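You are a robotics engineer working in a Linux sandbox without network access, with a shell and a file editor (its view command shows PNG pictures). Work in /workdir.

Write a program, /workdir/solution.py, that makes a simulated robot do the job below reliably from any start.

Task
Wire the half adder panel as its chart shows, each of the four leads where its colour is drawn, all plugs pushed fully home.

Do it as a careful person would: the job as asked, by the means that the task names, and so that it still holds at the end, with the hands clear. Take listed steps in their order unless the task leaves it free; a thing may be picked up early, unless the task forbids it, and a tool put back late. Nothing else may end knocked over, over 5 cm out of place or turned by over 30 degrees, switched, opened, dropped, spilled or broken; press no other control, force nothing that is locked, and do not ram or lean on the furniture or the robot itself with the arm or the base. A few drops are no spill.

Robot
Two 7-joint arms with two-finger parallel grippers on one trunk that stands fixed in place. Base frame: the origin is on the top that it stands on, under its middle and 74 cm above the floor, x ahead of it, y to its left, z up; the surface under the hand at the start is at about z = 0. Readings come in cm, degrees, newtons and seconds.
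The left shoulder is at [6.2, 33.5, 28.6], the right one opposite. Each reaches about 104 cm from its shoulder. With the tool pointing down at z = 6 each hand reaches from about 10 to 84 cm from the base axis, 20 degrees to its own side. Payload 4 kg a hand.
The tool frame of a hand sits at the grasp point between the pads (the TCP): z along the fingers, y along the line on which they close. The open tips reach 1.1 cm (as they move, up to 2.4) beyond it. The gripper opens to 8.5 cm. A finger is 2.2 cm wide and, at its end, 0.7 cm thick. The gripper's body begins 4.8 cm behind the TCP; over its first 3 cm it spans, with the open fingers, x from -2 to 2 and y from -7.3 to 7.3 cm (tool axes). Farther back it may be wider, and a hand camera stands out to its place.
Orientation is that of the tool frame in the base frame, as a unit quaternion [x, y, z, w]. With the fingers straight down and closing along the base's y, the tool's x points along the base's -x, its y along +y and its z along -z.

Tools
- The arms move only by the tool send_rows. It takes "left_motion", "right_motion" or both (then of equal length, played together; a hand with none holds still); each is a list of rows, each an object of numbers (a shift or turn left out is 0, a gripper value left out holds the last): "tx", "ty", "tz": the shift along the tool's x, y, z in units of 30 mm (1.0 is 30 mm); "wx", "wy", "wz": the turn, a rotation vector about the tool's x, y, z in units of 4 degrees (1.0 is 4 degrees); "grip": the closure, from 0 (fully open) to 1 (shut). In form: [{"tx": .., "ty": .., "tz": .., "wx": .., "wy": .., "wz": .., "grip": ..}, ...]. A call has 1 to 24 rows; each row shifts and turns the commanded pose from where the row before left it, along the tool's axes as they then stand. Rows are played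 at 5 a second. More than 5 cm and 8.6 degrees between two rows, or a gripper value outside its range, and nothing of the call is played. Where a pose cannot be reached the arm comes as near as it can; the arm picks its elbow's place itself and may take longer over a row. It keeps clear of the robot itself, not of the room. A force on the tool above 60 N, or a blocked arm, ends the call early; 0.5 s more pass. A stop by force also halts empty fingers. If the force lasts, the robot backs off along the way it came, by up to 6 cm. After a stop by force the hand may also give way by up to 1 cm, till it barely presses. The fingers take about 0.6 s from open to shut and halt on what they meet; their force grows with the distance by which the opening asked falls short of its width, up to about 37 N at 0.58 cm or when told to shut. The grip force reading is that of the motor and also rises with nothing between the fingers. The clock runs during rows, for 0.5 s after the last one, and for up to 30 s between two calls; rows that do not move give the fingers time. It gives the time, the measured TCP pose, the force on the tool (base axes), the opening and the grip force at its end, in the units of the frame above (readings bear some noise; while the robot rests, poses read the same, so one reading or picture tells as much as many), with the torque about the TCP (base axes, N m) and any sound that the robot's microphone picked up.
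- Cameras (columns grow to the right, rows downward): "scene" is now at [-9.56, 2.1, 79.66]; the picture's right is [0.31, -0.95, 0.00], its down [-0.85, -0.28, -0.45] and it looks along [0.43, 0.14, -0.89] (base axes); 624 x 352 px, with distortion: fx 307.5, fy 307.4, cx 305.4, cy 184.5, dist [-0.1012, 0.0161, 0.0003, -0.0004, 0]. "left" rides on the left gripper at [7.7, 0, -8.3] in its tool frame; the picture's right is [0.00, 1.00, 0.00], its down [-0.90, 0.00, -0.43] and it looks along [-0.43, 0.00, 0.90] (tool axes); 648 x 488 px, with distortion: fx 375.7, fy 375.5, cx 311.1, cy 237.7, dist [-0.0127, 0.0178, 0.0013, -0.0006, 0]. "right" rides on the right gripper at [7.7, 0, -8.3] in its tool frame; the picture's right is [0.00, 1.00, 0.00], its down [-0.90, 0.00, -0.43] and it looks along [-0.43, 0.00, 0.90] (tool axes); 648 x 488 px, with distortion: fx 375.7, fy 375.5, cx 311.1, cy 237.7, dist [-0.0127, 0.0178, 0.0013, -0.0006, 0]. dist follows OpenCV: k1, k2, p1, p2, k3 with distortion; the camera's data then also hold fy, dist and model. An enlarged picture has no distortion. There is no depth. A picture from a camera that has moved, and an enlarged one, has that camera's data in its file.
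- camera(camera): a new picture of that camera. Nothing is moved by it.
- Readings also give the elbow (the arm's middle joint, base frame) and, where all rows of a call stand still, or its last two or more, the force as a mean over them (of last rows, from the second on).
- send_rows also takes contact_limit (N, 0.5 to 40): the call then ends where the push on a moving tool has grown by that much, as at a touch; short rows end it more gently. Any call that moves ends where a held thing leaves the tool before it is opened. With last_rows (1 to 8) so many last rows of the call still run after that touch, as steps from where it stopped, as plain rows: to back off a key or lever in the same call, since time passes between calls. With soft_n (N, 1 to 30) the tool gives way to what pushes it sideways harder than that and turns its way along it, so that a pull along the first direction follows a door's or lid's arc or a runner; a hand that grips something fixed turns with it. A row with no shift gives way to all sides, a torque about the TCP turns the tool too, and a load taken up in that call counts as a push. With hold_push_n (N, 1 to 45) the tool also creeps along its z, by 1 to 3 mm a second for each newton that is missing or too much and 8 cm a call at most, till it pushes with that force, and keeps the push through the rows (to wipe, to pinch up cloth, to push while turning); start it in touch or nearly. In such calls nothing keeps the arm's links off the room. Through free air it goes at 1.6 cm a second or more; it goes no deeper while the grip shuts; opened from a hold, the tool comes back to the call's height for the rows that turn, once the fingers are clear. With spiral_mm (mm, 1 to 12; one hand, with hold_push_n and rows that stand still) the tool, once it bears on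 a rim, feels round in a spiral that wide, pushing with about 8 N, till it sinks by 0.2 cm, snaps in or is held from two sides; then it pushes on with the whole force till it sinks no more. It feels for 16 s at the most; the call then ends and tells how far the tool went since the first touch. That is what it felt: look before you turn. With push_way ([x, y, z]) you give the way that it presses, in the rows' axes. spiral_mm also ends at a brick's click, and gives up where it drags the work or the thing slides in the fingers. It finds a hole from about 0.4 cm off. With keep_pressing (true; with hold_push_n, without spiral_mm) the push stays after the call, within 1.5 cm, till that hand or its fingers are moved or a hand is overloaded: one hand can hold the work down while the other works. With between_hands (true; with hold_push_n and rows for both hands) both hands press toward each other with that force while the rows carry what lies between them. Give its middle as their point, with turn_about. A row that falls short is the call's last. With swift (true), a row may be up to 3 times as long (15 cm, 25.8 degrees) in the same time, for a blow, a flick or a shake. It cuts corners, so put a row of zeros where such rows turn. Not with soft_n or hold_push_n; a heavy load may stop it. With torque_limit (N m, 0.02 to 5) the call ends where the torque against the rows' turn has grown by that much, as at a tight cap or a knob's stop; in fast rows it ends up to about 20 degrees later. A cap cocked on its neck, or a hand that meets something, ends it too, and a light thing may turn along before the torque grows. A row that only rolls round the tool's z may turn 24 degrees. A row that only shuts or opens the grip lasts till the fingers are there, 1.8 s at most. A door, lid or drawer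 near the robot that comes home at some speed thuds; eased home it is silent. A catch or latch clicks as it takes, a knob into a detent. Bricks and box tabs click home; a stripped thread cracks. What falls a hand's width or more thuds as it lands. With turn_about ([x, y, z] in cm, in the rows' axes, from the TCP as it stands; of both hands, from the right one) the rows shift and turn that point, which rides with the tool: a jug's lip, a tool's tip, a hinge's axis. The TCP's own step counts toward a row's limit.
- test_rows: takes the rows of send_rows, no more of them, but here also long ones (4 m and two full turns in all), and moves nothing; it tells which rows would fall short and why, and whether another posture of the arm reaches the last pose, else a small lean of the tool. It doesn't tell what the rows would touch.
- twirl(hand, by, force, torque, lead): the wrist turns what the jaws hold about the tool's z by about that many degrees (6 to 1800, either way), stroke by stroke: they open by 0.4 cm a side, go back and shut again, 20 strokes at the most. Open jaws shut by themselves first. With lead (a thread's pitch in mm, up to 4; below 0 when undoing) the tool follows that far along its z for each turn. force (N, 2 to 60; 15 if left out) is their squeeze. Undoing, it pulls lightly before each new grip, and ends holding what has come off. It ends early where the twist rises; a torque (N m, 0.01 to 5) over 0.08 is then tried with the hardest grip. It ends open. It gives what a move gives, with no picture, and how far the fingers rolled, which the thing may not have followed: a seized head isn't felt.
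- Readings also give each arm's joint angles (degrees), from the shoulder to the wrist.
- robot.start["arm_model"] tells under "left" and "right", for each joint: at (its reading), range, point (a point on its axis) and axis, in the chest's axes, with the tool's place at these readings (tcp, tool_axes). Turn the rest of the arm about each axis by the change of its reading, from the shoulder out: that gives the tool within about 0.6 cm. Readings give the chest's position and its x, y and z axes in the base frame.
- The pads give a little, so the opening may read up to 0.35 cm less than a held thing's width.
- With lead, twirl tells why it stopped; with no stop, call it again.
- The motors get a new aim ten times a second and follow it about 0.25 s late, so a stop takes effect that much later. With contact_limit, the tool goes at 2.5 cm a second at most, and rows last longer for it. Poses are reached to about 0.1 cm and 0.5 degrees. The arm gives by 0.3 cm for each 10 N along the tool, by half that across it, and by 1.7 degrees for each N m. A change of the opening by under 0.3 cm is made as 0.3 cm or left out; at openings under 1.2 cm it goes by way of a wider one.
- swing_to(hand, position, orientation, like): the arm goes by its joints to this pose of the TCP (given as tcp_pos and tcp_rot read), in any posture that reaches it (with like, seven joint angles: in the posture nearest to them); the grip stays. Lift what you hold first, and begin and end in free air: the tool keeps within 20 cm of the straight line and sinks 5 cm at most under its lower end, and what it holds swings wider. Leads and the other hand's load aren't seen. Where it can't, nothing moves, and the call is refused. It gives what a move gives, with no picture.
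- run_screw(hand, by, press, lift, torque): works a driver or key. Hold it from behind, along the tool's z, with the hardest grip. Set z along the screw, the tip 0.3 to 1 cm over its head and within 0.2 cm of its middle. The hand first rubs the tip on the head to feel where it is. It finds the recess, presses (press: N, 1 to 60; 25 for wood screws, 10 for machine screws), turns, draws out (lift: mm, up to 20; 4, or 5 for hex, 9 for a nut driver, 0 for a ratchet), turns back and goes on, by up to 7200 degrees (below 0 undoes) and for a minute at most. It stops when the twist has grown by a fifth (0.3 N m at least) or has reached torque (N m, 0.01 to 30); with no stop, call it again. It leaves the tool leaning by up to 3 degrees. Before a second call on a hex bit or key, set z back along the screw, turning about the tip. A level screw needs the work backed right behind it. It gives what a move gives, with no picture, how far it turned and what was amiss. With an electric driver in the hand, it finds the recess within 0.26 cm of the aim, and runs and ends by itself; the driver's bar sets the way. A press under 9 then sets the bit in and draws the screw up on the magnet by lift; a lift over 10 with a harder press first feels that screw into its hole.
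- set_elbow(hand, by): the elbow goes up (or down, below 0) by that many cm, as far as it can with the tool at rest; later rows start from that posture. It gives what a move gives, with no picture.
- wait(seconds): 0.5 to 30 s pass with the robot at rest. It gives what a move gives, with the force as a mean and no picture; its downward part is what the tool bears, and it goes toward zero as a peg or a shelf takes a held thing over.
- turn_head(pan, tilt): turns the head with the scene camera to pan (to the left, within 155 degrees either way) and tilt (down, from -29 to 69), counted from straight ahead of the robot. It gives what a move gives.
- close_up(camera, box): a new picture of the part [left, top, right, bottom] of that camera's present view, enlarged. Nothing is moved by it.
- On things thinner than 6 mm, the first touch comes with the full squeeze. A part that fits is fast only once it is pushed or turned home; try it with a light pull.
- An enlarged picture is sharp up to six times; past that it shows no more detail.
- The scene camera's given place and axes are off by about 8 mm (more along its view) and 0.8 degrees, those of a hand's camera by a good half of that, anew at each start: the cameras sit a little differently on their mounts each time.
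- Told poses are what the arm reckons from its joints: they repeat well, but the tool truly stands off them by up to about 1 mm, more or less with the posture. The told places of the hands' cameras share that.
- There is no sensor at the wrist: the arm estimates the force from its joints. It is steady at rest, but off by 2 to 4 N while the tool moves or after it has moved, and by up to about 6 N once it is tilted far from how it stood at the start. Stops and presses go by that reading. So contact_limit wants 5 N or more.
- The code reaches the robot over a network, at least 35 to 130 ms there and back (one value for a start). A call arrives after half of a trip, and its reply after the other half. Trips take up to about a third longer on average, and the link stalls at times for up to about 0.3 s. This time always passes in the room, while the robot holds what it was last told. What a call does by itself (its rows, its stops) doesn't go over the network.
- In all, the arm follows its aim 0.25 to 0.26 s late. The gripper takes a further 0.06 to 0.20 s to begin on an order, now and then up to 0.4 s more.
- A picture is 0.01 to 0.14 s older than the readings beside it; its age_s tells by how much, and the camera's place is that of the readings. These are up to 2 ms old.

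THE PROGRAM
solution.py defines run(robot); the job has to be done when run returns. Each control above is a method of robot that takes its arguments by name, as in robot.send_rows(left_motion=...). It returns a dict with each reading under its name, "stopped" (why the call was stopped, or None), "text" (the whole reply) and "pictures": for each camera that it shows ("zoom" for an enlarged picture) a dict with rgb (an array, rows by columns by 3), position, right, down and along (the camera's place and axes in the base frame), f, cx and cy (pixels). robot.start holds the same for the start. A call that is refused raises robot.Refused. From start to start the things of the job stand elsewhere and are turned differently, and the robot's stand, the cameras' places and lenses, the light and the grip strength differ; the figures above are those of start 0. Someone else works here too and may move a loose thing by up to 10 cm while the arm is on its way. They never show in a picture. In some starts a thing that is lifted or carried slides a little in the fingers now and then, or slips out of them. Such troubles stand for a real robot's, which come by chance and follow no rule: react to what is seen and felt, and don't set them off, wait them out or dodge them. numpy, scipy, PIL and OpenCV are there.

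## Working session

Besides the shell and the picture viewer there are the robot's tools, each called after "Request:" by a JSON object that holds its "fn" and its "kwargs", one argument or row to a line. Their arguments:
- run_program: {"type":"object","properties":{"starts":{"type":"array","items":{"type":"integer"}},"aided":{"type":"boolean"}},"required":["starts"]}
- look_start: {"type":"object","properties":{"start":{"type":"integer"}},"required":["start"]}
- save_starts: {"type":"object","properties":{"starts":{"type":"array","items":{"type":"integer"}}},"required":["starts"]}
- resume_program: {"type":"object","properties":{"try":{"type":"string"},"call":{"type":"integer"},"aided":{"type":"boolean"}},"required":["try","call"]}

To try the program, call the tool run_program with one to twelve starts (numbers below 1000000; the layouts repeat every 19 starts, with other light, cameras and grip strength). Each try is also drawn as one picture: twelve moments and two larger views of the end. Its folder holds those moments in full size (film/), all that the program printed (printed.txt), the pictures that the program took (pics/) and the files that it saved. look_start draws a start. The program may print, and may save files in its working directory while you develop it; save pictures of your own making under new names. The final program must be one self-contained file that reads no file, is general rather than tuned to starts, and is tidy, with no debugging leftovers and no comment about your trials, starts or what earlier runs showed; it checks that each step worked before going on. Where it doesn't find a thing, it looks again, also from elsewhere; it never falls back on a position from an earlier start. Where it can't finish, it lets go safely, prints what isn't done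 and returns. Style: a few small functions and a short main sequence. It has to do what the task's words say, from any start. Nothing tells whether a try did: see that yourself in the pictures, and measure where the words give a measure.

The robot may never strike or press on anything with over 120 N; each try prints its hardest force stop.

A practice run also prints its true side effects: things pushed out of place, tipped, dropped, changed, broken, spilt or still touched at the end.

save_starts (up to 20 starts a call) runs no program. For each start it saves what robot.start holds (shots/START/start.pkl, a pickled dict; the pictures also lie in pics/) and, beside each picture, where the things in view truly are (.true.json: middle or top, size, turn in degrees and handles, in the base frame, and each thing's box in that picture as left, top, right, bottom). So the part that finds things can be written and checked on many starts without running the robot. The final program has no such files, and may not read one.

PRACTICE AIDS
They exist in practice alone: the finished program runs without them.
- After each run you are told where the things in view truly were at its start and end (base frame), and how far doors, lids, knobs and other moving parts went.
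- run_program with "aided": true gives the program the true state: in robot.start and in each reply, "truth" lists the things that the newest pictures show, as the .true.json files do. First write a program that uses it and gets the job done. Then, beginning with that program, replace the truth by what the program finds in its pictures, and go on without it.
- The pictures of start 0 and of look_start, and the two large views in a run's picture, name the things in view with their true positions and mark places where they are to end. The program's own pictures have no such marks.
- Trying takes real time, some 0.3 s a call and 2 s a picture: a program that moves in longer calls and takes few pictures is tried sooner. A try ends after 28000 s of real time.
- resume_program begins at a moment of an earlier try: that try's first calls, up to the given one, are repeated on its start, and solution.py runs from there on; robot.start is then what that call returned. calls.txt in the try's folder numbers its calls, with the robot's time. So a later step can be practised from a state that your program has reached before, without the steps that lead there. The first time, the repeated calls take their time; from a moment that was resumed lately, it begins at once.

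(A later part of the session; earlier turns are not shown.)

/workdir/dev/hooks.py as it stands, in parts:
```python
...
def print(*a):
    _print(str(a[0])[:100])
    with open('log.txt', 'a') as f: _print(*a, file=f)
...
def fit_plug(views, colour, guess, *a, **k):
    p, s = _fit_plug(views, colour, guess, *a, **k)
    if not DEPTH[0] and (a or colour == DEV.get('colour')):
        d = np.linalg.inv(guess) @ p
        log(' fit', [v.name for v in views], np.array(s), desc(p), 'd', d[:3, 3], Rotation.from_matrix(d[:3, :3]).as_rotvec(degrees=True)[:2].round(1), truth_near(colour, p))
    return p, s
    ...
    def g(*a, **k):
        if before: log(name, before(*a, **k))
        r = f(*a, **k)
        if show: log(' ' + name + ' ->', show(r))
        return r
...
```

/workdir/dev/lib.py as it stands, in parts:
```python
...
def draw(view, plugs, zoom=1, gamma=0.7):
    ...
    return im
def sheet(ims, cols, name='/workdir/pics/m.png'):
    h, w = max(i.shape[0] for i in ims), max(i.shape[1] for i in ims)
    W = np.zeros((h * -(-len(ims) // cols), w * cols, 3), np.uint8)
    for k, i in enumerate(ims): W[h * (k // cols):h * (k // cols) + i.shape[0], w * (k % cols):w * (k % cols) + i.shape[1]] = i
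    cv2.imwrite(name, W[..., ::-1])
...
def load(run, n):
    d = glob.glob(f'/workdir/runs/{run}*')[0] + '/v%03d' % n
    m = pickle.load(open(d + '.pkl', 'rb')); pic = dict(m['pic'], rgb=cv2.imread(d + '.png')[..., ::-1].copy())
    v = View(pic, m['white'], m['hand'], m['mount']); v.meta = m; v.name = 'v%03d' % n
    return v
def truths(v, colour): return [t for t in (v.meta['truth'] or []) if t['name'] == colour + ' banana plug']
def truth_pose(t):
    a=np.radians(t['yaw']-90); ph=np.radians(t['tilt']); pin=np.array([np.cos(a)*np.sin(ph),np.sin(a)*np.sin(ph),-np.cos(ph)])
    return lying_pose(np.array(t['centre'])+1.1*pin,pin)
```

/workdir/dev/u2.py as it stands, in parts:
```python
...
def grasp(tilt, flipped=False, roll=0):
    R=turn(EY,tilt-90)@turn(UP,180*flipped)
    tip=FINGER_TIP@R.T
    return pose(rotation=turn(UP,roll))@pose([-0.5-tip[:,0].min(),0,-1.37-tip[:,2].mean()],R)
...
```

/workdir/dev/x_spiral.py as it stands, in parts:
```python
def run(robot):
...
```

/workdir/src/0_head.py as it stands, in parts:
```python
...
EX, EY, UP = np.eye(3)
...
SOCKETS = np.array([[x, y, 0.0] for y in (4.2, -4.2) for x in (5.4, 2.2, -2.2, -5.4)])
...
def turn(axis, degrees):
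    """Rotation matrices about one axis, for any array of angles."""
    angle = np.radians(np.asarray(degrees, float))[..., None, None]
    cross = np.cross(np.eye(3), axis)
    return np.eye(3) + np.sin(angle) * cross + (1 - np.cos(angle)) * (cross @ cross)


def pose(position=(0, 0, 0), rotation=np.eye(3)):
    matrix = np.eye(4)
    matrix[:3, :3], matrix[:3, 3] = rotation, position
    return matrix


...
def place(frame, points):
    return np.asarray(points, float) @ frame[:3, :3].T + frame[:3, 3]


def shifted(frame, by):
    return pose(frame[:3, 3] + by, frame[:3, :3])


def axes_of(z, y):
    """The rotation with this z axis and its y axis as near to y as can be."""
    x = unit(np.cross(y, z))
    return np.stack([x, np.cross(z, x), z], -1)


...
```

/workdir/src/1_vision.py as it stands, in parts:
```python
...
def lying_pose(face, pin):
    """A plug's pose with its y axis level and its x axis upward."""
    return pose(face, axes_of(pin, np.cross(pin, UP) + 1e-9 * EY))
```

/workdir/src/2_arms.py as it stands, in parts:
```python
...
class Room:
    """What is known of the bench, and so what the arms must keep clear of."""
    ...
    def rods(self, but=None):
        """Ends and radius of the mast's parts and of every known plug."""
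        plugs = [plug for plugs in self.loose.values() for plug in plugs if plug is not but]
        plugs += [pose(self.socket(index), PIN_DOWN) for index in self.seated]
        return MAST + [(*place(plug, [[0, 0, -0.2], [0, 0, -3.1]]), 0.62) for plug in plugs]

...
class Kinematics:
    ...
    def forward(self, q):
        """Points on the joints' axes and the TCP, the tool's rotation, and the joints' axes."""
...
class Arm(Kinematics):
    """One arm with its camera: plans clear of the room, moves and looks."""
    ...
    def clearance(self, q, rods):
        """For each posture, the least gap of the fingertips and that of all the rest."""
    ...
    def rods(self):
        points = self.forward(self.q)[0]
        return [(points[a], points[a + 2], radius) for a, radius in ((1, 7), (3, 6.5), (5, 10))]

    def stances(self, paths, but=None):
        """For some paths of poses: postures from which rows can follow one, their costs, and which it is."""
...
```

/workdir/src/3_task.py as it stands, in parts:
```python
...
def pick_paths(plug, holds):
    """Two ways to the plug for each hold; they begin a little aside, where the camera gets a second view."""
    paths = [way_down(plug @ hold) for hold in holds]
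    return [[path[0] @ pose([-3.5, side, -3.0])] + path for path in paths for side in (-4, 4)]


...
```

```bash
cd /workdir; cat > dev/h3.py <<'EOF'
import sys,types; sys.path.insert(0,'dev')
from lib import *
def setup(run,n):
    start=pickle.load(open('/workdir/shots/%s/start.pkl'%run.split('start')[1],'rb')); rd=dict(start); room=Room()
    fake=types.SimpleNamespace(start=start)
    arms=[Arm(fake,s,rd,room) for s in ('left','right')]; arms[0].other,arms[1].other=arms[1],arms[0]
    v=load(run,n); m=v.meta; room.panel,room.chart,room.seated=m['panel'],m['chart'],m['seated']
    rd['left_joint angles']=[-18,-15,-16,68,-5,71,149]; rd['right_joint angles']=[-21,-13,2,68,-19,74,140]
    for a in arms: a.parked=True
    return arms,room,rd,v
if __name__=='__main__':
    arms,room,rd,v=setup('012_start8',182)
    for q in ([-97,-38,-35,118,-22,96,141],[-34,-23,-20,118,-9,84,107]):
        q=np.array([q],float); P,T,A=arms[0].forward(q); print(P[0],A[0,3],arms[0].clearance(q,room.rods()))
    print(room.panel[:3,3])
EOF
python dev/h3.py; grep -n "1118\.\|1123\." runs/012_start8/calls.txt; sed -n 8,75p runs/012_start13/printed.txt | cut -c1-200
```

```text
[[ 5.99 33.01 15.75]
 [ 5.46 32.94 28.58]
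 [ 6.4  20.01 45.16]
 [ 8.54  6.93 61.52]
 [17.38 25.76 62.85]
 [21.61 35.45 63.65]
 [21.77 34.84 46.93]
 [21.89 34.33 32.73]] [-0.87  0.35  0.35] (array([7.23]), array([1.44]))
[[ 5.99 33.01 15.75]
 [ 5.69 33.46 28.58]
 [-1.48 29.38 47.95]
 [-8.13 24.17 67.23]
 [11.92 29.39 64.89]
 [22.04 32.34 63.75]
 [22.09 31.94 47.01]
 [22.13 31.62 32.8 ]] [-0.26  0.96  0.13] (array([8.79]), array([2.21]))
[22.46 12.87  3.38]
598:598 1123.4 s send_rows
599:599 1123.5 s camera
[   39|  30]  travel left n 239 i 3 q [  4.  27.  -0. 107. -22.  66. 143.] tcp [37.8 20.2 16.6]
[   39|  34]  fit_mount -> (array([-0.15, -0.08, -0.07]), array([-0.08, -0.2 ,  0.17]), array([32.46, 13.  ,  3.41]), np.float64(-0.14))
[   39|  34]  white_of -> [1.03 1.   0.87]
[   46|  38]  travel left n 259 i 10 q [-19. -15. -17.  68.  -5.  71. 119.] tcp [46. 29. 70.]
[   50|  40]  travel right n 632 i 20 q [ 32.  31.  -3.  99. -32.  52. 106.] tcp [37.2  4.6 16.7]
[   53|  42]  travel right n 875 i 0 q [ 58.  35.  -3.  78.   5.  65. 117.] tcp [34.2 13.  19.8]
[   60|  47]  travel right n 276 i 12 q [ 60.  14.  -0. 128.  -1.  11.   2.] tcp [27.6  4.6 16.6]
[   60|  52]  fit_mount -> (array([-0.35, -0.14,  0.05]), array([ 0.04, -0.32,  0.07]), array([32.45, 13.02,  3.35]), np.float64(-0.45))
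[   60|  52]  white_of -> [1.06 1.   0.85]
[   60|  52] plug_in ======== red 4 cpu 11
[   68|  58]  travel right n 1002 i 19 q [ 41.  -3.   3. 107.  -7.  66.  39.] tcp [29.9 -9.2 32.4]
[   69|  60]  find v007 red ['c=[33.89 -4.63  0.59] yaw=-72.1 tilt=89.8', 'c=[35.04 -8.4   0.58] yaw=-74.6 tilt=90.3']  TRUE [34.0, -4.6, 0.6] -74.0 90; [35.1, -8.4, 0.6] -74.0 90
[   72|  63]  travel right n 1148 i 1 q [ 36.  -8.   2. 111.  -8.  69.  42.] tcp [ 27.8 -12.7  32.9]
[   74|  66]  fit ['v009', 'v010'] [0.89 0.9 ] c=[35.05 -8.45  0.27] yaw=-74.2 tilt=89.5 d [-0.33 -0.1   0.14] [ 0.9 -0.4]  TRUE [35.1, -8.4, 0.6] -74.0 90
[   74|  66]  fit ['v009', 'v010'] [0.79 0.76] c=[33.94 -4.56 -0.35] yaw=-74.1 tilt=96.3 d [-0.83 -0.02  0.14] [-1.1  6.2]  TRUE [34.0, -4.6, 0.6] -74.0 90
[   74|  69]  plan_pick -> None
[   74|  76]  plan_rescue -> ('right', 'c=[35.   -8.44  0.61] yaw=-74.2 tilt=90.0')
[   88|  81]  travel right n 1359 i 19 q [ 33.  25.   2. 103.  -5.  67. -13.] tcp [ 34.4 -12.7  17.6]
[   89|  84]  fit ['v011', 'v012'] [0.9  0.92] c=[34.97 -8.35  0.49] yaw=-74.3 tilt=91.6 d [-0.09  0.1   0.01] [-0.   1.6]  TRUE [35.1, -8.4, 0.6] -74.0 90
[   93|  87]  fit ['v011', 'v012', 'v013'] [0.9  0.93 0.9 ] c=[34.94 -8.34  0.44] yaw=-74.2 tilt=92.5 d [-0.12  0.01  0.1 ] [0.1 2.5]  TRUE [35.1, -8.4, 0.6] -74.0 90
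[   97|  89]  grip 1.25 42.1 F [ 2.  -0.2  1.8] tcp [35.86 -8.11  2.85]
[  102|  96] lay_down 
[  106| 103]  travel right n 323 i 1 q [ 43.  28.  -1. 106.  -3.  60. -11.] tcp [30.  -8.1 13.8]
[  120| 116]  travel right n 1002 i 18 q [45. 10. -4. 91.  0. 77. 26.] tcp [31.4 -3.7 32.9]
[  122| 119]  find v014 red ['c=[29.24 -8.34  0.57] yaw=-70.0 tilt=90.0', 'c=[30.55 -3.54  0.61] yaw=-67.8 tilt=89.4']  TRUE [30.6, -3.6, 0.6] -67.0 90; [29.4, -8.3, 0.6] -70.0 90
[  125| 124]  travel right n 1034 i 0 q [ 44.  -4.  -4. 105.  -1.  77.  27.] tcp [ 24.6 -10.9  33.5]
[  126| 127]  fit ['v016', 'v017'] [0.92 0.92] c=[29.41 -8.38  0.53] yaw=-70.5 tilt=88.6 d [-0.1  -0.22  0.12] [ 2.  -1.5]  TRUE [29.4, -8.3, 0.6] -70.0 90
[  126| 127]  fit ['v016', 'v017'] [0.92 0.92] c=[30.64 -3.6   0.53] yaw=-67.1 tilt=87.8 d [-0.1   0.06  0.21] [-1.1 -1.9]  TRUE [30.6, -3.6, 0.6] -67.0 90
[  130| 130]  travel right n 1040 i 18 q [47. 16.  1. 82. -1. 80. 29.] tcp [35.9 -1.1 33.4]
[  131| 133]  fit ['v018', 'v019'] [0.44 0.92] c=[29.39 -8.35  0.65] yaw=-70.9 tilt=89.2 d [ 0.03 -0.13 -0.3 ] [ 2.9 -0.5]  TRUE [29.4, -8.3, 0.6] -70.0 90
[  131| 133]  fit ['v018', 'v019'] [0.54 0.81] c=[30.61 -3.58  0.6 ] yaw=-67.3 tilt=89.7 d [-0.03 -0.04  0.19] [ 0.2 -0.1]  TRUE [30.6, -3.6, 0.6] -67.0 90
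[  131| 136]  plan_pick -> None
[  131| 142]  plan_rescue -> ('right', 'c=[30.61 -3.57  0.61] yaw=-67.3 tilt=90.0')
[  143| 148]  travel right n 1075 i 37 q [ 38.  20. -29. 115.  31.  40. 116.] tcp [31.1  0.9 17.6]
[  144| 150]  fit ['v020', 'v021'] [0.89 0.88] c=[30.57 -3.53  0.64] yaw=-67.2 tilt=89.3 d [0.01 0.05 0.02] [ 0.1 -0.7]  TRUE [30.6, -3.6, 0.6] -67.0 90
[  148| 152]  fit ['v020', 'v021', 'v022'] [0.89 0.88 0.92] c=[30.59 -3.54  0.59] yaw=-67.0 tilt=88.5 d [-0.05 -0.02 -0.  ] [ 0.2 -1.5]  TRUE [30.6, -3.6, 0.6] -67.0 90
[  152| 155]  grip 1.25 42.6 F [ 0.  -0.8 -0.2] tcp [30.28 -3.6   2.95]
[  157| 162] lay_down 
[  165| 174]  travel right n 260 i 3 q [ 49.  21. -28. 123.  33.  47.  50.] tcp [23.2 -6.4 13.8]
[  170| 180]   STOP right send_rows stopped in row 4 (right hand): the force on the tool changed by as much as was asked; the commanded pose now lies on the row's line, as far along as t
[  179| 188]  travel right n 1002 i 21 q [46. 10. -2. 91. -1. 78. 42.] tcp [31.5 -3.7 32.8]
[  180| 191]  find v023 red ['c=[25.44 -8.06  0.72] yaw=-121.1 tilt=90.1', 'c=[24.54 -5.95  0.57] yaw=-113.1 tilt=91.9']  TRUE [24.8, -6.0, 0.6] -113.0 90; [25.4, -8.0, 0.6] -124.0 90
[  184| 194]  travel right n 1010 i 3 q [ 53.  -7.  -1. 108.  -1.  78.  36.] tcp [ 20.8 -11.   33.6]
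[  185| 197]  fit ['v025', 'v026'] [0.83 0.85] c=[25.42 -8.03  0.62] yaw=-123.9 tilt=84.0 d [-0.05  0.17  0.03] [-0.6 -5.7]  TRUE [25.4, -8.0, 0.6] -124.0 90
[  185| 198]  fit ['v025', 'v026'] [0.9  0.74] c=[24.82 -6.04  0.4 ] yaw=-114.0 tilt=87.4 d [-0.22 -0.21 -0.19] [ 1.5 -3. ]  TRUE [24.8, -6.0, 0.6] -113.0 90
[  185| 201]  plan_pick -> None
[  185| 210]  plan_rescue -> ('right', 'c=[25.41 -8.02  0.71] yaw=-123.9 tilt=84.0')
[  200| 217]  travel right n 157 i 9 q [ 20.   8.   2. 138. -40.  46. -17.] tcp [ 21.7 -12.3  16.8]
[  201| 219]  fit ['v027', 'v028'] [0.78 0.9 ] c=[25.37 -7.93  0.58] yaw=-124.8 tilt=87.7 d [-0.05  0.06  0.09] [-0.8  3.7]  TRUE [25.4, -8.0, 0.6] -124.0 90
[  205| 222]  fit ['v027', 'v028', 'v029'] [0.78 0.92 0.72] c=[25.37 -7.93  0.6 ] yaw=-124.4 tilt=90.8 d [0.   0.   0.01] [0.4 0.8]  TRUE [25.4, -8.0, 0.6] -124.0 90
[  209| 225]  grip 1.32 42.7 F [0.8 0.5 3.4] tcp [26.31 -9.34  2.92]
[  214| 231] lay_down 
[  218| 237]  travel right n 333 i 1 q [ 22.  24.   2. 123. -28.  57. -29.] tcp [ 24.7 -13.3  13.8]
XOR upper: no red plug lies so that it can be plugged in
[  230| 248] plug_in ======== red 4 cpu 60
[  235| 252]  travel right n 1002 i 18 q [45. 10. -4. 91. -0. 77. 26.] tcp [31.4 -3.6 33. ]
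[  236| 254]  find v030 red ['c=[24.71 -5.84  0.6 ] yaw=-126.8 tilt=90.8', 'c=[ 23.11 -12.56   0.43] yaw=-114.7 tilt=89.9']  TRUE [24.8, -5.9, 0.6] -126.0 90; [23.2, -12.6, 0.6] -116.0 90
[  241| 258]  travel right n 972 i 4 q [ 41. -17.  -0. 117.  -9.  72.  51.] tcp [ 20.  -14.4  32.9]
[  243| 261]  fit ['v032', 'v033'] [0.9  0.83] c=[24.75 -5.94  0.39] yaw=-125.9 tilt=88.8 d [-0.23  0.12  0.01] [-1.1 -1.2]  TRUE [24.8, -5.9, 0.6] -126.0 90
[  243| 261]  fit ['v032', 'v033'] [0.65 0.92] c=[ 23.03 -12.61   0.19] yaw=-115.9 tilt=86.8 d [-0.5  -0.03 -0.08] [-1.4 -2.3]  TRUE [23.2, -12.6, 0.6] -116.0 90
[  246| 263]  travel right n 1086 i 21 q [ 43.   1.  -1. 101.  -1.  77.  46.] tcp [ 28.5 -10.4  33.3]
[  247| 266]  fit ['v034', 'v035'] [0.92 0.65] c=[ 23.07 -12.65   0.02] yaw=-116.0 tilt=86.8 d [-0.66 -0.06  0.22] [-1.4 -3.9]  TRUE [23.2, -12.6, 0.6] -116.0 90
[  247| 266]  fit ['v034', 'v035'] [0.68 0.33] c=[24.76 -5.93  0.2 ] yaw=-126.0 tilt=87.3 d [-0.29  0.27  0.25] [-5.2 -2.9]  TRUE [24.8, -5.9, 0.6] -126.0 90
[  247| 270]  plan_pick -> None
[  247| 273]  plan_rescue -> None
XOR upper: no hand can get at a red plug
[  258| 278] plug_in ======== red 4 cpu 73
[  260| 281]  travel right n 1002 i 4 q [ 39. -15.   0. 117.  -9.  71.  54.] tcp [ 21.4 -14.3  32.4]
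```

```bash
cd /workdir; cat > dev/h4.py <<'EOF'
import sys; sys.path.insert(0,'dev')
from h3 import *
run,n=sys.argv[1],int(sys.argv[2])
arms,room,rd,v=setup(run,n)
print(room.panel[:3,3],room.chart[:3,3],room.seated)
S=22; xs=np.arange(10,44,4); ys=np.arange(38,-22,-4)
im=np.full((len(xs)*3*S,len(ys)*3*S,3),255,np.uint8)
t=time.time()
for i,x in enumerate(xs[::-1]):
  for j,y in enumerate(ys):
    c=np.array([j*3*S+1.5*S,i*3*S+1.5*S])
    cv2.putText(im,f'{x},{y}',(int(c[0]-30),int(c[1]-24)),0,0.3,(0,0,0))
    for h in range(0,360,30):
        pin=turn(UP,h)@EX; plug=lying_pose(np.array([x,y,0.6]),pin)
        for k,arm in enumerate(arms):
            cost=arm.stances(pick_paths(plug,[grasp(45)]))[1].min(initial=np.inf)
            if cost<np.inf:
                d=np.array([-pin[1],-pin[0]]); r0,r1=(4,13) if k==0 else (15,26)
                col=(0,160,0) if cost<30 else (230,160,0) if cost<60 else (220,0,0)
                cv2.line(im,tuple((c+d*r0).astype(int)),tuple((c+d*r1).astype(int)),col,2)
print(time.time()-t); cv2.imwrite('pics/m.png',im[...,::-1])
EOF
python dev/h4.py 012_start13 10
```

```text
[32.45 13.02  3.35] [13.7  5.   0. ] {}
108.4840362071991
```

View /workdir/pics/m.png

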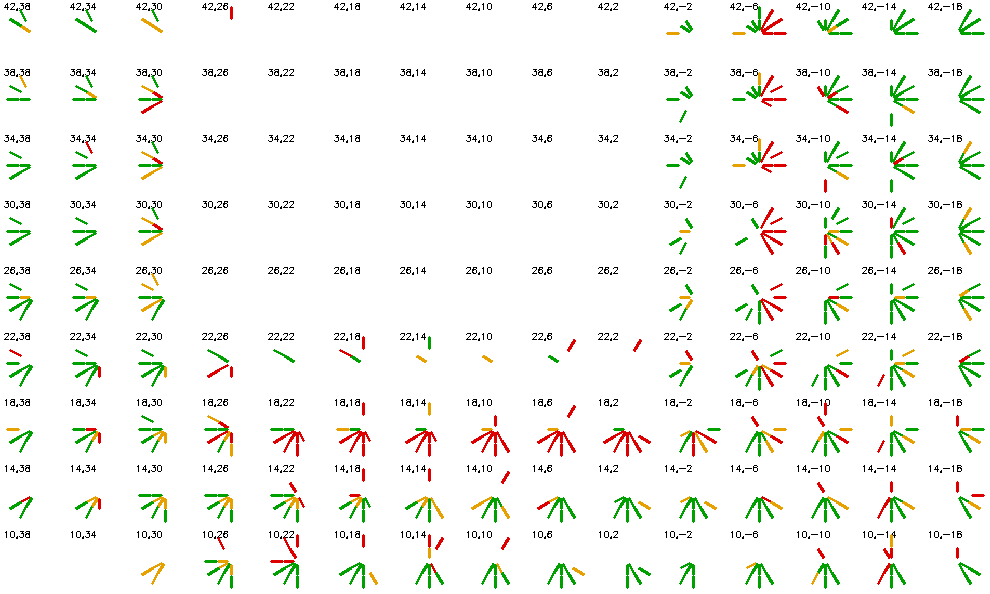

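```bash
cd /workdir; grep -B9 "no hand can get" runs/012_start13/printed.txt | grep -E "fit|no hand" | cut -c1-200 | awk '!/no hand/ || 1' | head -60; grep -B7 "no hand can get at a green" runs/012_start8/printed.txt | grep -E "fit|no hand" | cut -c1-200 | head -20
```

```text
[  243| 261]  fit ['v032', 'v033'] [0.9  0.83] c=[24.75 -5.94  0.39] yaw=-125.9 tilt=88.8 d [-0.23  0.12  0.01] [-1.1 -1.2]  TRUE [24.8, -5.9, 0.6] -126.0 90
[  243| 261]  fit ['v032', 'v033'] [0.65 0.92] c=[ 23.03 -12.61   0.19] yaw=-115.9 tilt=86.8 d [-0.5  -0.03 -0.08] [-1.4 -2.3]  TRUE [23.2, -12.6, 0.6] -116.0 90
[  247| 266]  fit ['v034', 'v035'] [0.92 0.65] c=[ 23.07 -12.65   0.02] yaw=-116.0 tilt=86.8 d [-0.66 -0.06  0.22] [-1.4 -3.9]  TRUE [23.2, -12.6, 0.6] -116.0 90
[  247| 266]  fit ['v034', 'v035'] [0.68 0.33] c=[24.76 -5.93  0.2 ] yaw=-126.0 tilt=87.3 d [-0.29  0.27  0.25] [-5.2 -2.9]  TRUE [24.8, -5.9, 0.6] -126.0 90
XOR upper: no hand can get at a red plug
[  516| 570]  fit ['v079', 'v080'] [0.69 0.89] c=[27.23 35.37 -0.24] yaw=-83.7 tilt=88.4 d [-0.88  0.09 -0.09] [-0.8 -1.6]  TRUE [27.2, 35.1, 0.6] -83.0 90
[  516| 570]  fit ['v079', 'v080'] [0.76 0.9 ] c=[27.69 31.32 -0.13] yaw=-83.5 tilt=87.0 d [-0.81  0.26 -0.34] [-0.8 -3. ]  TRUE [27.7, 31.1, 0.6] -83.0 90
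XOR lower: no hand can get at a blue plug
[  535| 591]  fit ['v083', 'v084'] [0.65 0.92] c=[27.62 31.24 -0.  ] yaw=-83.7 tilt=84.5 d [-0.71  0.02 -0.06] [ 2.2 -5.5]  TRUE [27.7, 31.1, 0.6] -83.0 90
[  535| 592]  fit ['v083', 'v084'] [0.62 0.93] c=[27.11 35.3  -0.23] yaw=-83.6 tilt=87.5 d [-0.86  0.28  0.25] [-1.9 -2.4]  TRUE [27.2, 35.1, 0.6] -83.0 90
XOR lower: no hand can get at a blue plug
[  555| 612]  fit ['v087', 'v088'] [0.86 0.79] c=[27.66 31.25 -0.03] yaw=-83.3 tilt=88.9 d [-0.65 -0.09 -0.21] [ 4.5 -1.1]  TRUE [27.7, 31.1, 0.6] -83.0 90
[  555| 612]  fit ['v087', 'v088'] [0.9  0.68] c=[27.27 35.32 -0.2 ] yaw=-84.0 tilt=86.9 d [-0.86  0.29 -0.35] [-1.6 -3.2]  TRUE [27.2, 35.1, 0.6] -83.0 90
XOR lower: no hand can get at a blue plug
[  575| 633]  fit ['v091', 'v092'] [0.68 0.9 ] c=[27.82 31.31 -0.24] yaw=-84.0 tilt=84.5 d [-0.94 -0.02 -0.36] [ 4.3 -5.5]  TRUE [27.7, 31.1, 0.6] -83.0 90
[  575| 633]  fit ['v091', 'v092'] [0.64 0.89] c=[27.35 35.37 -0.33] yaw=-84.3 tilt=86.0 d [-1.02  0.2  -0.36] [ 0.3 -4.1]  TRUE [27.2, 35.1, 0.6] -83.0 90
XOR lower: no hand can get at a blue plug
[  592| 653]  fit ['v095', 'v096'] [0.78 0.83] c=[27.7  31.23 -0.11] yaw=-83.2 tilt=88.8 d [-0.73 -0.08 -0.1 ] [ 0.6 -1.2]  TRUE [27.7, 31.1, 0.6] -83.0 90
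[  592| 653]  fit ['v095', 'v096'] [0.69 0.86] c=[27.34 35.34 -0.39] yaw=-84.4 tilt=85.1 d [-1.09  0.29 -0.21] [-0.  -4.8]  TRUE [27.2, 35.1, 0.6] -83.0 90
B upper: no hand can get at a blue plug
[  610| 674]  fit ['v099', 'v100'] [0.65 0.92] c=[27.42 35.44 -0.68] yaw=-84.4 tilt=85.4 d [-1.36  0.11 -0.11] [ 3.2 -4.4]  TRUE [27.2, 35.1, 0.6] -83.0 90
[  610| 674]  fit ['v099', 'v100'] [0.67 0.93] c=[27.85 31.31 -0.44] yaw=-83.9 tilt=85.3 d [-1.12  0.06 -0.26] [ 3.8 -4.8]  TRUE [27.7, 31.1, 0.6] -83.0 90
B upper: no hand can get at a blue plug
[  626| 693]  fit ['v103', 'v104'] [0.89 0.74] c=[27.76 31.25 -0.03] yaw=-83.7 tilt=86.8 d [-0.7  -0.1  -0.28] [ 4.5 -3.3]  TRUE [27.7, 31.1, 0.6] -83.0 90
[  626| 693]  fit ['v103', 'v104'] [0.9  0.65] c=[27.32 35.32 -0.2 ] yaw=-84.0 tilt=86.6 d [-0.88  0.35 -0.27] [-3.2 -3.5]  TRUE [27.2, 35.1, 0.6] -83.0 90
B upper: no hand can get at a blue plug
[  686| 757]  fit ['v121', 'v122'] [0.74 0.9 ] c=[27.77 31.28 -0.22] yaw=-83.9 tilt=85.4 d [-0.91 -0.01 -0.27] [ 2.5 -4.4]  TRUE [27.7, 31.1, 0.6] -83.0 90
[  686| 757]  fit ['v121', 'v122'] [0.64 0.9 ] c=[27.32 35.37 -0.39] yaw=-84.1 tilt=86.5 d [-1.04  0.46 -0.09] [-5.5 -3.5]  TRUE [27.2, 35.1, 0.6] -83.0 90
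B upper: no hand can get at a blue plug
[  705| 779]  fit ['v125', 'v126'] [0.9  0.93] c=[23.38 23.17 -0.05] yaw=-105.3 tilt=89.1 d [-0.67  0.22 -0.08] [-3.6 -0.8]  TRUE [23.3, 23.1, 0.6] -105.0 90
[  710| 784]  fit ['v127', 'v128'] [0.9  0.67] c=[34.73 17.27  4.54] yaw=154.6 tilt=3.4 d [-0.44 -0.01 -0.54] [  1.3 -15.6]  TRUE [34.7, 17.2, 4.5] -90.0 1
AND upper: no hand can get at a yellow plug
[  728| 805]  fit ['v131', 'v132'] [0.78 0.92] c=[23.38 23.12  0.18] yaw=-105.8 tilt=88.2 d [-0.45  0.15  0.  ] [-2.6 -2.1]  TRUE [23.3, 23.1, 0.6] -105.0 90
[  732| 810]  fit ['v133', 'v134'] [0.86 0.72] c=[34.73 17.27  4.5 ] yaw=133.1 tilt=2.8 d [-0.42 -0.15 -0.4 ] [  2.7 -15.8]  TRUE [34.7, 17.2, 4.5] -90.0 1
AND upper: no hand can get at a yellow plug
[  884| 981]  fit ['v161', 'v162'] [0.74 0.9 ] c=[16.44 21.38  0.01] yaw=-93.9 tilt=88.3 d [-0.62  0.13  0.16] [-2.3 -1.5]  TRUE [16.4, 21.3, 0.6] -93.0 90
AND upper: no hand can get at a yellow plug
[  901|1000]  fit ['v165', 'v166'] [0.69 0.92] c=[16.55 21.23 -0.54] yaw=-93.7 tilt=87.7 d [-1.16 -0.13 -0.4 ] [ 3.1 -1.8]  TRUE [16.4, 21.3, 0.6] -93.0 90
[  906|1006]  fit ['v167', 'v168'] [0.42 0.78] c=[34.57 17.04  4.51] yaw=-12.8 tilt=6.2 d [-0.27 -0.2  -0.38] [  5.8 -12.9]  TRUE [34.7, 17.2, 4.5] -90.0 0
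AND upper: no hand can get at a yellow plug
[ 1191|1357]  fit ['v209', 'v210'] [0.56 0.74] c=[27.07 17.27  4.39] yaw=26.4 tilt=0.4 d [-0.01  0.    0.06] [-0.3  0.2]  TRUE [27.1, 17.2, 4.5] -124.0 1
[ 1201|1369]  fit ['v213', 'v214'] [0.78 0.85] c=[27.67 31.26  0.03] yaw=-83.0 tilt=89.9 d [-0.58  0.1  -0.24] [-1.4 -0.1]  TRUE [27.7, 31.1, 0.6] -83.0 90
[ 1201|1369]  fit ['v213', 'v214'] [0.65 0.9 ] c=[27.29 35.33 -0.17] yaw=-83.9 tilt=87.4 d [-0.81  0.32 -0.14] [-3.4 -2.7]  TRUE [27.2, 35.1, 0.6] -83.0 90
XOR lower: no hand can get at a blue plug
[ 1506|1749]  fit ['v257', 'v258'] [0.62 0.92] c=[24.05 -3.66  0.  ] yaw=-93.7 tilt=87.0 d [-0.66 -0.19  0.16] [ 1.3 -3.1]  TRUE [24.2, -3.6, 0.7] 87.0 90
B upper: no hand can get at a blue plug
[ 1586|1831]  fit ['v274', 'v275'] [0.61 0.88] c=[29.31 -9.07 -0.25] yaw=-85.1 tilt=88.4 d [-0.88 -0.1   0.16] [-2.8 -1.6]  TRUE [29.5, -8.9, 0.7] -85.0 90
B upper: no hand can get at a blue plug
[ 1602|1848]  fit ['v278', 'v279'] [0.92 0.64] c=[29.38 -9.1  -0.31] yaw=-84.9 tilt=86.9 d [-0.97 -0.19 -0.04] [ 1.9 -2.9]  TRUE [29.5, -8.9, 0.7] -85.0 90
B upper: no hand can get at a blue plug
[ 1619|1867]  fit ['v282', 'v283'] [0.64 0.93] c=[29.42 -8.91 -0.28] yaw=-85.4 tilt=87.0 d [-0.94 -0.09 -0.23] [ 3.2 -3. ]  TRUE [29.5, -8.9, 0.7] -85.0 90
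B upper: no hand can get at a blue plug
[ 1694|1972]  fit ['v295', 'v296'] [0.93 0.6 ] c=[34.61  8.81  4.32] yaw=27.2 tilt=0.3 d [-0.01 -0.    0.14] [-0.3  0.1]  TRUE [34.7, 8.8, 4.5] -88.0 1
[ 1694|1972]  fit ['v295', 'v296'] [0.6  0.67] c=[30.28  8.88  4.51] yaw=-82.4 tilt=0.2 d [ 0.05 -0.04 -0.06] [-0.  -0.2]  TRUE [30.3, 8.8, 4.5] -138.0 2
[ 1704|1983]  fit ['v299', 'v300'] [0.65 0.92] c=[29.38 -9.04 -0.41] yaw=-82.6 tilt=85.9 d [-1.1  -0.09 -0.03] [ 3.6 -4.1]  TRUE [29.5, -9.0, 0.6] -85.0 90
B upper: no hand can get at a blue plug
[ 1720|2003]  fit ['v303', 'v304'] [0.64 0.92] c=[29.36 -9.04 -0.3 ] yaw=-82.6 tilt=86.5 d [-0.98 -0.13  0.22] [ 1.9 -3.7]  TRUE [29.5, -9.0, 0.6] -85.0 90
B upper: no hand can get at a blue plug
[ 1740|2024]  fit ['v307', 'v308'] [0.85 0.85] c=[29.49 -8.93  0.06] yaw=-82.8 tilt=88.0 d [-0.58  0.2   0.01] [ 0.2 -1.9]  TRUE [29.5, -9.0, 0.6] -85.0 90
B upper: no hand can get at a blue plug
[  761| 818]  fit ['v115', 'v116'] [0.78 0.88] c=[22.39 -9.02  0.09] yaw=-94.0 tilt=90.7 d [-0.49 -0.02  0.22] [1.5 0.7]  TRUE [22.5, -9.0, 0.6] -94.0 90
[  761| 818]  fit ['v115', 'v116'] [0.18 0.21] c=[ 18.88 -17.38   0.17] yaw=-83.3 tilt=26.0 d [-0.07 -0.47  0.01] [-1.1 10.6]  TRUE [19.7, -17.2, 0.6] -78.0 90
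[  766| 824]  fit ['v117', 'v118'] [0.64 0.85] c=[ 19.45 -17.33  -0.72] yaw=-78.9 tilt=85.7 d [-1.39 -0.17  0.33] [ 3.1 -5.8]  TRUE [19.7, -17.2, 0.6] -78.0 90
[  766| 824]  fit ['v117', 'v118'] [0.29 0.22] c=[23.78 -9.13  0.03] yaw=-117.9 tilt=14.8 d [ 0.37 -0.08 -0.16] [3.9 3.8]  TRUE [22.5, -9.0, 0.6] -94.0 90
AND lower: no hand can get at a green plug
[  785| 846]  fit ['v121', 'v122'] [0.93 0.64] c=[22.5  -9.15 -0.07] yaw=-94.5 tilt=88.3 d [-0.71  0.01  0.14] [-0.8 -1.4]  TRUE [22.5, -9.0, 0.6] -94.0 90
[  785| 846]  fit ['v121', 'v122'] [0.15 0.29] c=[ 19.09 -17.56  -0.2 ] yaw=14.8 tilt=12.1 d [-0.08 -0.31  0.08] [ 4.6 -8.4]  TRUE [19.7, -17.2, 0.6] -78.0 90
AND lower: no hand can get at a green plug
[  805| 869]  fit ['v125', 'v126'] [0.92 0.64] c=[22.26 -9.01  0.06] yaw=-94.5 tilt=85.3 d [-0.63 -0.1   0.36] [ 3.3 -2.9]  TRUE [22.5, -9.0, 0.6] -94.0 90
[  805| 869]  fit ['v125', 'v126'] [0.12 0.32] c=[ 19.26 -17.32   0.15] yaw=-83.8 tilt=17.8 d [-0.06 -0.46 -0.12] [-0.9  0.9]  TRUE [19.7, -17.2, 0.6] -78.0 90
AND lower: no hand can get at a green plug
[  858| 929]  fit ['v136', 'v137'] [0.85 0.76] c=[22.36 -9.13  0.12] yaw=-94.5 tilt=92.3 d [-0.34 -0.1   0.23] [1.8 2.8]  TRUE [22.5, -9.0, 0.6] -94.0 90
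B lower: no hand can get at a green plug
[  878| 954]  fit ['v140', 'v141'] [0.75 0.89] c=[22.4  -9.02  0.06] yaw=-94.1 tilt=88.8 d [-0.52  0.13  0.16] [-1.6 -0.7]  TRUE [22.5, -9.0, 0.6] -94.0 90
B lower: no hand can get at a green plug
```

```bash
cd /workdir; cat > dev/h5.py <<'EOF'
import sys; sys.path.insert(0,'dev')
from lib import *
for run,ns,col in (('012_start13',(79,80,83,84,87,88,91,92,95,96,99,100,103,104),'blue'),('012_start13',(274,275,278,279,282,283,299,300,303,304),'blue'),('012_start8',(115,116,121,122,125,126),'green')):
  for n in ns:
    v=load(run,n); T=[t for t in truths(v,col) if t['centre'][2]<1]; t=T[0]; g=truth_pose(dict(t,tilt=90))
    p,s=fit_plug([v],col,g,(0.01,1,1,15,0.1))
    print(run,n,v.meta['side'],'age',v.picture.get('age_s'),'on_hand',v.on_hand[:3,3].round(3),'eye',v.eye,'err',(p[:3,3]-g[:3,3]),s)
print(v.picture.keys())
EOF
python dev/h5.py
```

```text
012_start13 79 right age 0.024 on_hand [ 7.73 -0.03 -8.28] eye [34.41 26.72 41.79] err [ 0.02  0.1  -0.  ] [0.93]
012_start13 80 right age 0.047 on_hand [ 7.71 -0.04 -8.26] eye [24.31 21.7  41.86] err [ 0.03 -0.   -0.  ] [0.93]
012_start13 83 right age 0.031 on_hand [ 7.71 -0.05 -8.25] eye [22.02 22.39 41.84] err [ 0.05 -0.03 -0.  ] [0.88]
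012_start13 84 right age 0.017 on_hand [ 7.7  -0.05 -8.26] eye [32.03 27.34 41.83] err [-0.01  0.05  0.  ] [0.93]
012_start13 87 right age 0.041 on_hand [ 7.71 -0.06 -8.25] eye [22.14 22.38 41.79] err [ 0.01 -0.04 -0.  ] [0.85]
012_start13 88 right age 0.023 on_hand [ 7.71 -0.06 -8.26] eye [32.02 27.43 41.96] err [-0.    0.06  0.  ] [0.93]
012_start13 91 right age 0.024 on_hand [ 7.7  -0.09 -8.24] eye [30.72 26.94 41.9 ] err [-0.01  0.07 -0.  ] [0.92]
012_start13 92 right age 0.047 on_hand [ 7.75 -0.05 -8.27] eye [20.76 21.91 41.87] err [ 0.05 -0.02 -0.  ] [0.85]
012_start13 95 right age 0.038 on_hand [ 7.67 -0.04 -8.27] eye [30.24 27.72 41.8 ] err [-0.    0.05  0.  ] [0.93]
012_start13 96 right age 0.028 on_hand [ 7.7  -0.07 -8.26] eye [20.3  22.69 41.94] err [ 0.03 -0.06 -0.  ] [0.85]
012_start13 99 right age 0.02 on_hand [ 7.71 -0.06 -8.25] eye [30.23 27.81 41.82] err [-0.01  0.08  0.  ] [0.93]
012_start13 100 right age 0.015 on_hand [ 7.68 -0.06 -8.27] eye [20.43 22.67 41.83] err [ 0.03 -0.04 -0.  ] [0.83]
012_start13 103 right age 0.032 on_hand [ 7.72 -0.02 -8.25] eye [22.19 22.35 41.91] err [ 0.06 -0.04 -0.  ] [0.86]
012_start13 104 right age 0.04 on_hand [ 7.72 -0.03 -8.22] eye [32.18 27.48 41.84] err [-0.    0.05  0.  ] [0.92]
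012_start13 274 right age 0.033 on_hand [ 7.73 -0.07 -8.24] eye [26.19 -4.13 42.01] err [-0.02 -0.04  0.  ] [0.93]
012_start13 275 right age 0.019 on_hand [ 7.74 -0.07 -8.27] eye [36.26  1.03 41.88] err [-0.07  0.07  0.  ] [0.93]
012_start13 278 right age 0.038 on_hand [ 7.77 -0.04 -8.25] eye [34.29  1.06 41.91] err [-0.04  0.06 -0.  ] [0.93]
012_start13 279 right age 0.047 on_hand [ 7.73 -0.03 -8.26] eye [24.23 -3.97 41.86] err [-0.01 -0.06 -0.  ] [0.93]
012_start13 282 right age 0.033 on_hand [ 7.7  -0.05 -8.25] eye [ 24.26 -11.28  42.52] err [ 0.05 -0.06  0.  ] [0.9]
012_start13 283 right age 0.045 on_hand [ 7.72 -0.02 -8.25] eye [34.47 -6.32 42.51] err [0.02 0.07 0.  ] [0.92]
012_start13 299 right age 0.036 on_hand [ 7.72 -0.08 -8.27] eye [ 24.4  -11.22  42.49] err [-0.02 -0.12 -0.  ] [0.93]
012_start13 300 right age 0.035 on_hand [ 7.71 -0.05 -8.25] eye [34.41 -6.08 42.49] err [-0.03 -0.01  0.  ] [0.93]
012_start13 303 right age 0.024 on_hand [ 7.72 -0.06 -8.25] eye [ 24.43 -11.22  42.49] err [-0.02 -0.11 -0.  ] [0.93]
012_start13 304 right age 0.027 on_hand [ 7.7  -0.1  -8.25] eye [34.45 -6.16 42.44] err [-0.06 -0.02  0.  ] [0.93]
012_start8 115 left age 0.05 on_hand [ 7.69 -0.   -8.29] eye [ 29.91 -12.75  40.7 ] err [-0.15 -0.04  0.  ] [0.92]
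012_start8 116 left age 0.044 on_hand [ 7.7  -0.04 -8.28] eye [ 19.84 -17.62  40.78] err [-0.09 -0.16 -0.  ] [0.92]
012_start8 121 left age 0.035 on_hand [ 7.72 -0.01 -8.31] eye [ 17.99 -10.91  41.29] err [-0.07 -0.17 -0.  ] [0.92]
012_start8 122 left age 0.042 on_hand [ 7.71 -0.04 -8.28] eye [28.04 -5.94 41.24] err [-0.13 -0.07  0.  ] [0.92]
012_start8 125 left age 0.046 on_hand [ 7.71 -0.01 -8.24] eye [ 29.87 -12.65  40.73] err [-0.16 -0.05  0.  ] [0.92]
012_start8 126 left age 0.044 on_hand [ 7.69 -0.02 -8.37] eye [ 19.73 -17.77  40.66] err [-0.09 -0.16  0.  ] [0.89]
dict_keys(['position', 'right', 'down', 'along', 'f', 'cx', 'cy', 'age_s', 'rgb'])
```

```bash
cd /workdir; for s in 0 3 6 8 13; do echo == $s; grep -A9 "sight_socket" runs/012_start$s/printed.txt | grep -E "sight|STOP|fit" | sed -E 's/^\[[^]]*\] +//; s/STOP.*/STOP/; s/yaw=.*TRUE/T/' | awk '/sight/{printf "\n%s ",$NF; next} /STOP/{printf "STOP "; next} {gsub(/[\[\],]/," "); for(i=1;i<=NF;i++) if($i=="T"){printf "(%s|%s,%s) ",$(i-1),$(i+3),$(i+5)}}' | grep STOP; done
```

```text
== 0
] STOP (5.95|5.9,4) STOP (5.94|5.9,4) (5.45|5.5,3) 
== 3
3.33] STOP (5.91|5.9,3) STOP (5.8|5.8,2) (5.44|5.5,1) (4.96|5.0,1) STOP 
3.36] STOP (5.85|5.9,5) STOP (5.87|5.9,4) STOP (5.85|5.9,5) STOP (5.79|5.8,4) 
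== 6
3.32] (5.72|5.8,3) STOP (5.87|5.9,3) STOP (5.85|5.9,3) STOP (5.79|5.9,3) 
3.28] STOP (5.72|5.9,9) STOP (5.81|5.9,9) STOP (5.83|5.9,9) STOP (5.72|5.9,9) 
== 8
3.33] STOP (5.86|5.9,7) STOP (5.84|5.9,7) STOP (5.85|5.9,7) STOP (5.85|5.9,6) 
3.38] STOP (5.84|5.8,15) STOP (5.88|5.8,16) STOP (5.85|5.8,16) STOP (5.92|5.8,16) 
3.38] STOP (5.91|5.9,6) STOP (5.93|5.9,7) STOP (5.85|5.9,7) STOP (5.89|5.9,7) 
== 13
] STOP (5.82|5.9,3) (5.5|5.5,3) (4.87|4.9,1) 
3.36] STOP (5.87|5.9,4) STOP (5.86|5.9,4) (5.86|5.9,4) STOP (5.86|5.9,4) 
```

```bash
cd /workdir; cat > dev/h6.py <<'EOF'
import sys; sys.path.insert(0,'dev')
from lib import *
C=[('012_start0',114,'green',3),('012_start0',115,'green',3),('012_start3',62,'blue',5),('012_start3',126,'blue',5),('012_start3',127,'blue',5),('012_start3',128,'blue',5),('012_start6',53,'yellow',1),('012_start6',155,'green',3),('012_start8',92,'blue',2),('012_start8',160,'green',3),('012_start8',343,'yellow',6),('012_start13',197,'green',7),('012_start13',254,'blue',5),('013_start8',8,'red',4),('013_start8',10,'red',4)]
ims=[]
for run,n,col,i in C:
    v=load(run,n); s=place(v.meta['panel'],SOCKETS[i]); T=sorted(truths(v,col),key=lambda t:np.linalg.norm(t['centre']-s))[0]
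    g=pose(s,axes_of(-UP,v.hand[:3,1])); out=[]
    for h in (0,0.3,0.6):
        p,sh=fit_plug([v],col,shifted(g,h*UP),(0.02,0.1,0.5,2,1)); out.append('%.2f(%.2f)'%(p[2,3]-s[2],sh[0]))
    print(run,n,col,*out,'TRUE %.1f'%(T['centre'][2]-4.5),T['tilt'],'seat z %.2f'%s[2]); ims.append(cv2.resize(draw(v,[p]),None,fx=0.6,fy=0.6,interpolation=cv2.INTER_AREA))
sheet(ims,5)
EOF
python dev/h6.py
```

```text
012_start0 114 green 0.61(0.57) 0.79(0.83) 0.80(0.83) TRUE 0.6 2 seat z 3.23
012_start0 115 green 0.47(0.83) 0.47(0.83) 0.47(0.83) TRUE 0.2 1 seat z 3.23
012_start3 62 blue 0.27(0.81) 0.27(0.81) 0.27(0.81) TRUE 0.3 1 seat z 3.37
012_start3 126 blue 0.50(0.83) 0.50(0.83) 0.50(0.83) TRUE 0.5 1 seat z 3.37
012_start3 127 blue 0.57(0.90) 0.57(0.90) 0.57(0.90) TRUE 0.6 2 seat z 3.37
012_start3 128 blue -0.07(0.15) 0.59(0.33) 0.59(0.33) TRUE 0.6 5 seat z 3.37
012_start6 53 yellow 0.42(0.72) 0.43(0.72) 0.43(0.74) TRUE 0.4 0 seat z 3.32
012_start6 155 green 0.03(0.76) 0.29(0.81) 0.29(0.81) TRUE 0.3 1 seat z 3.32
012_start8 92 blue 0.61(0.43) 0.61(0.44) 0.62(0.43) TRUE 0.7 3 seat z 3.38
012_start8 160 green 0.61(0.75) 0.61(0.76) 0.62(0.76) TRUE 0.6 2 seat z 3.38
012_start8 343 yellow 0.50(0.54) 0.51(0.54) 0.51(0.54) TRUE 0.6 1 seat z 3.38
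012_start13 197 green 0.42(0.88) 0.43(0.89) 0.42(0.88) TRUE 0.4 1 seat z 3.35
012_start13 254 blue 0.54(0.81) 0.54(0.81) 0.54(0.81) TRUE 0.5 1 seat z 3.35
013_start8 8 red 0.02(0.62) 0.02(0.62) 0.76(0.40) TRUE 0.0 1 seat z 3.38
013_start8 10 red 0.21(0.53) 0.21(0.53) 0.21(0.53) TRUE 0.2 2 seat z 3.38
```

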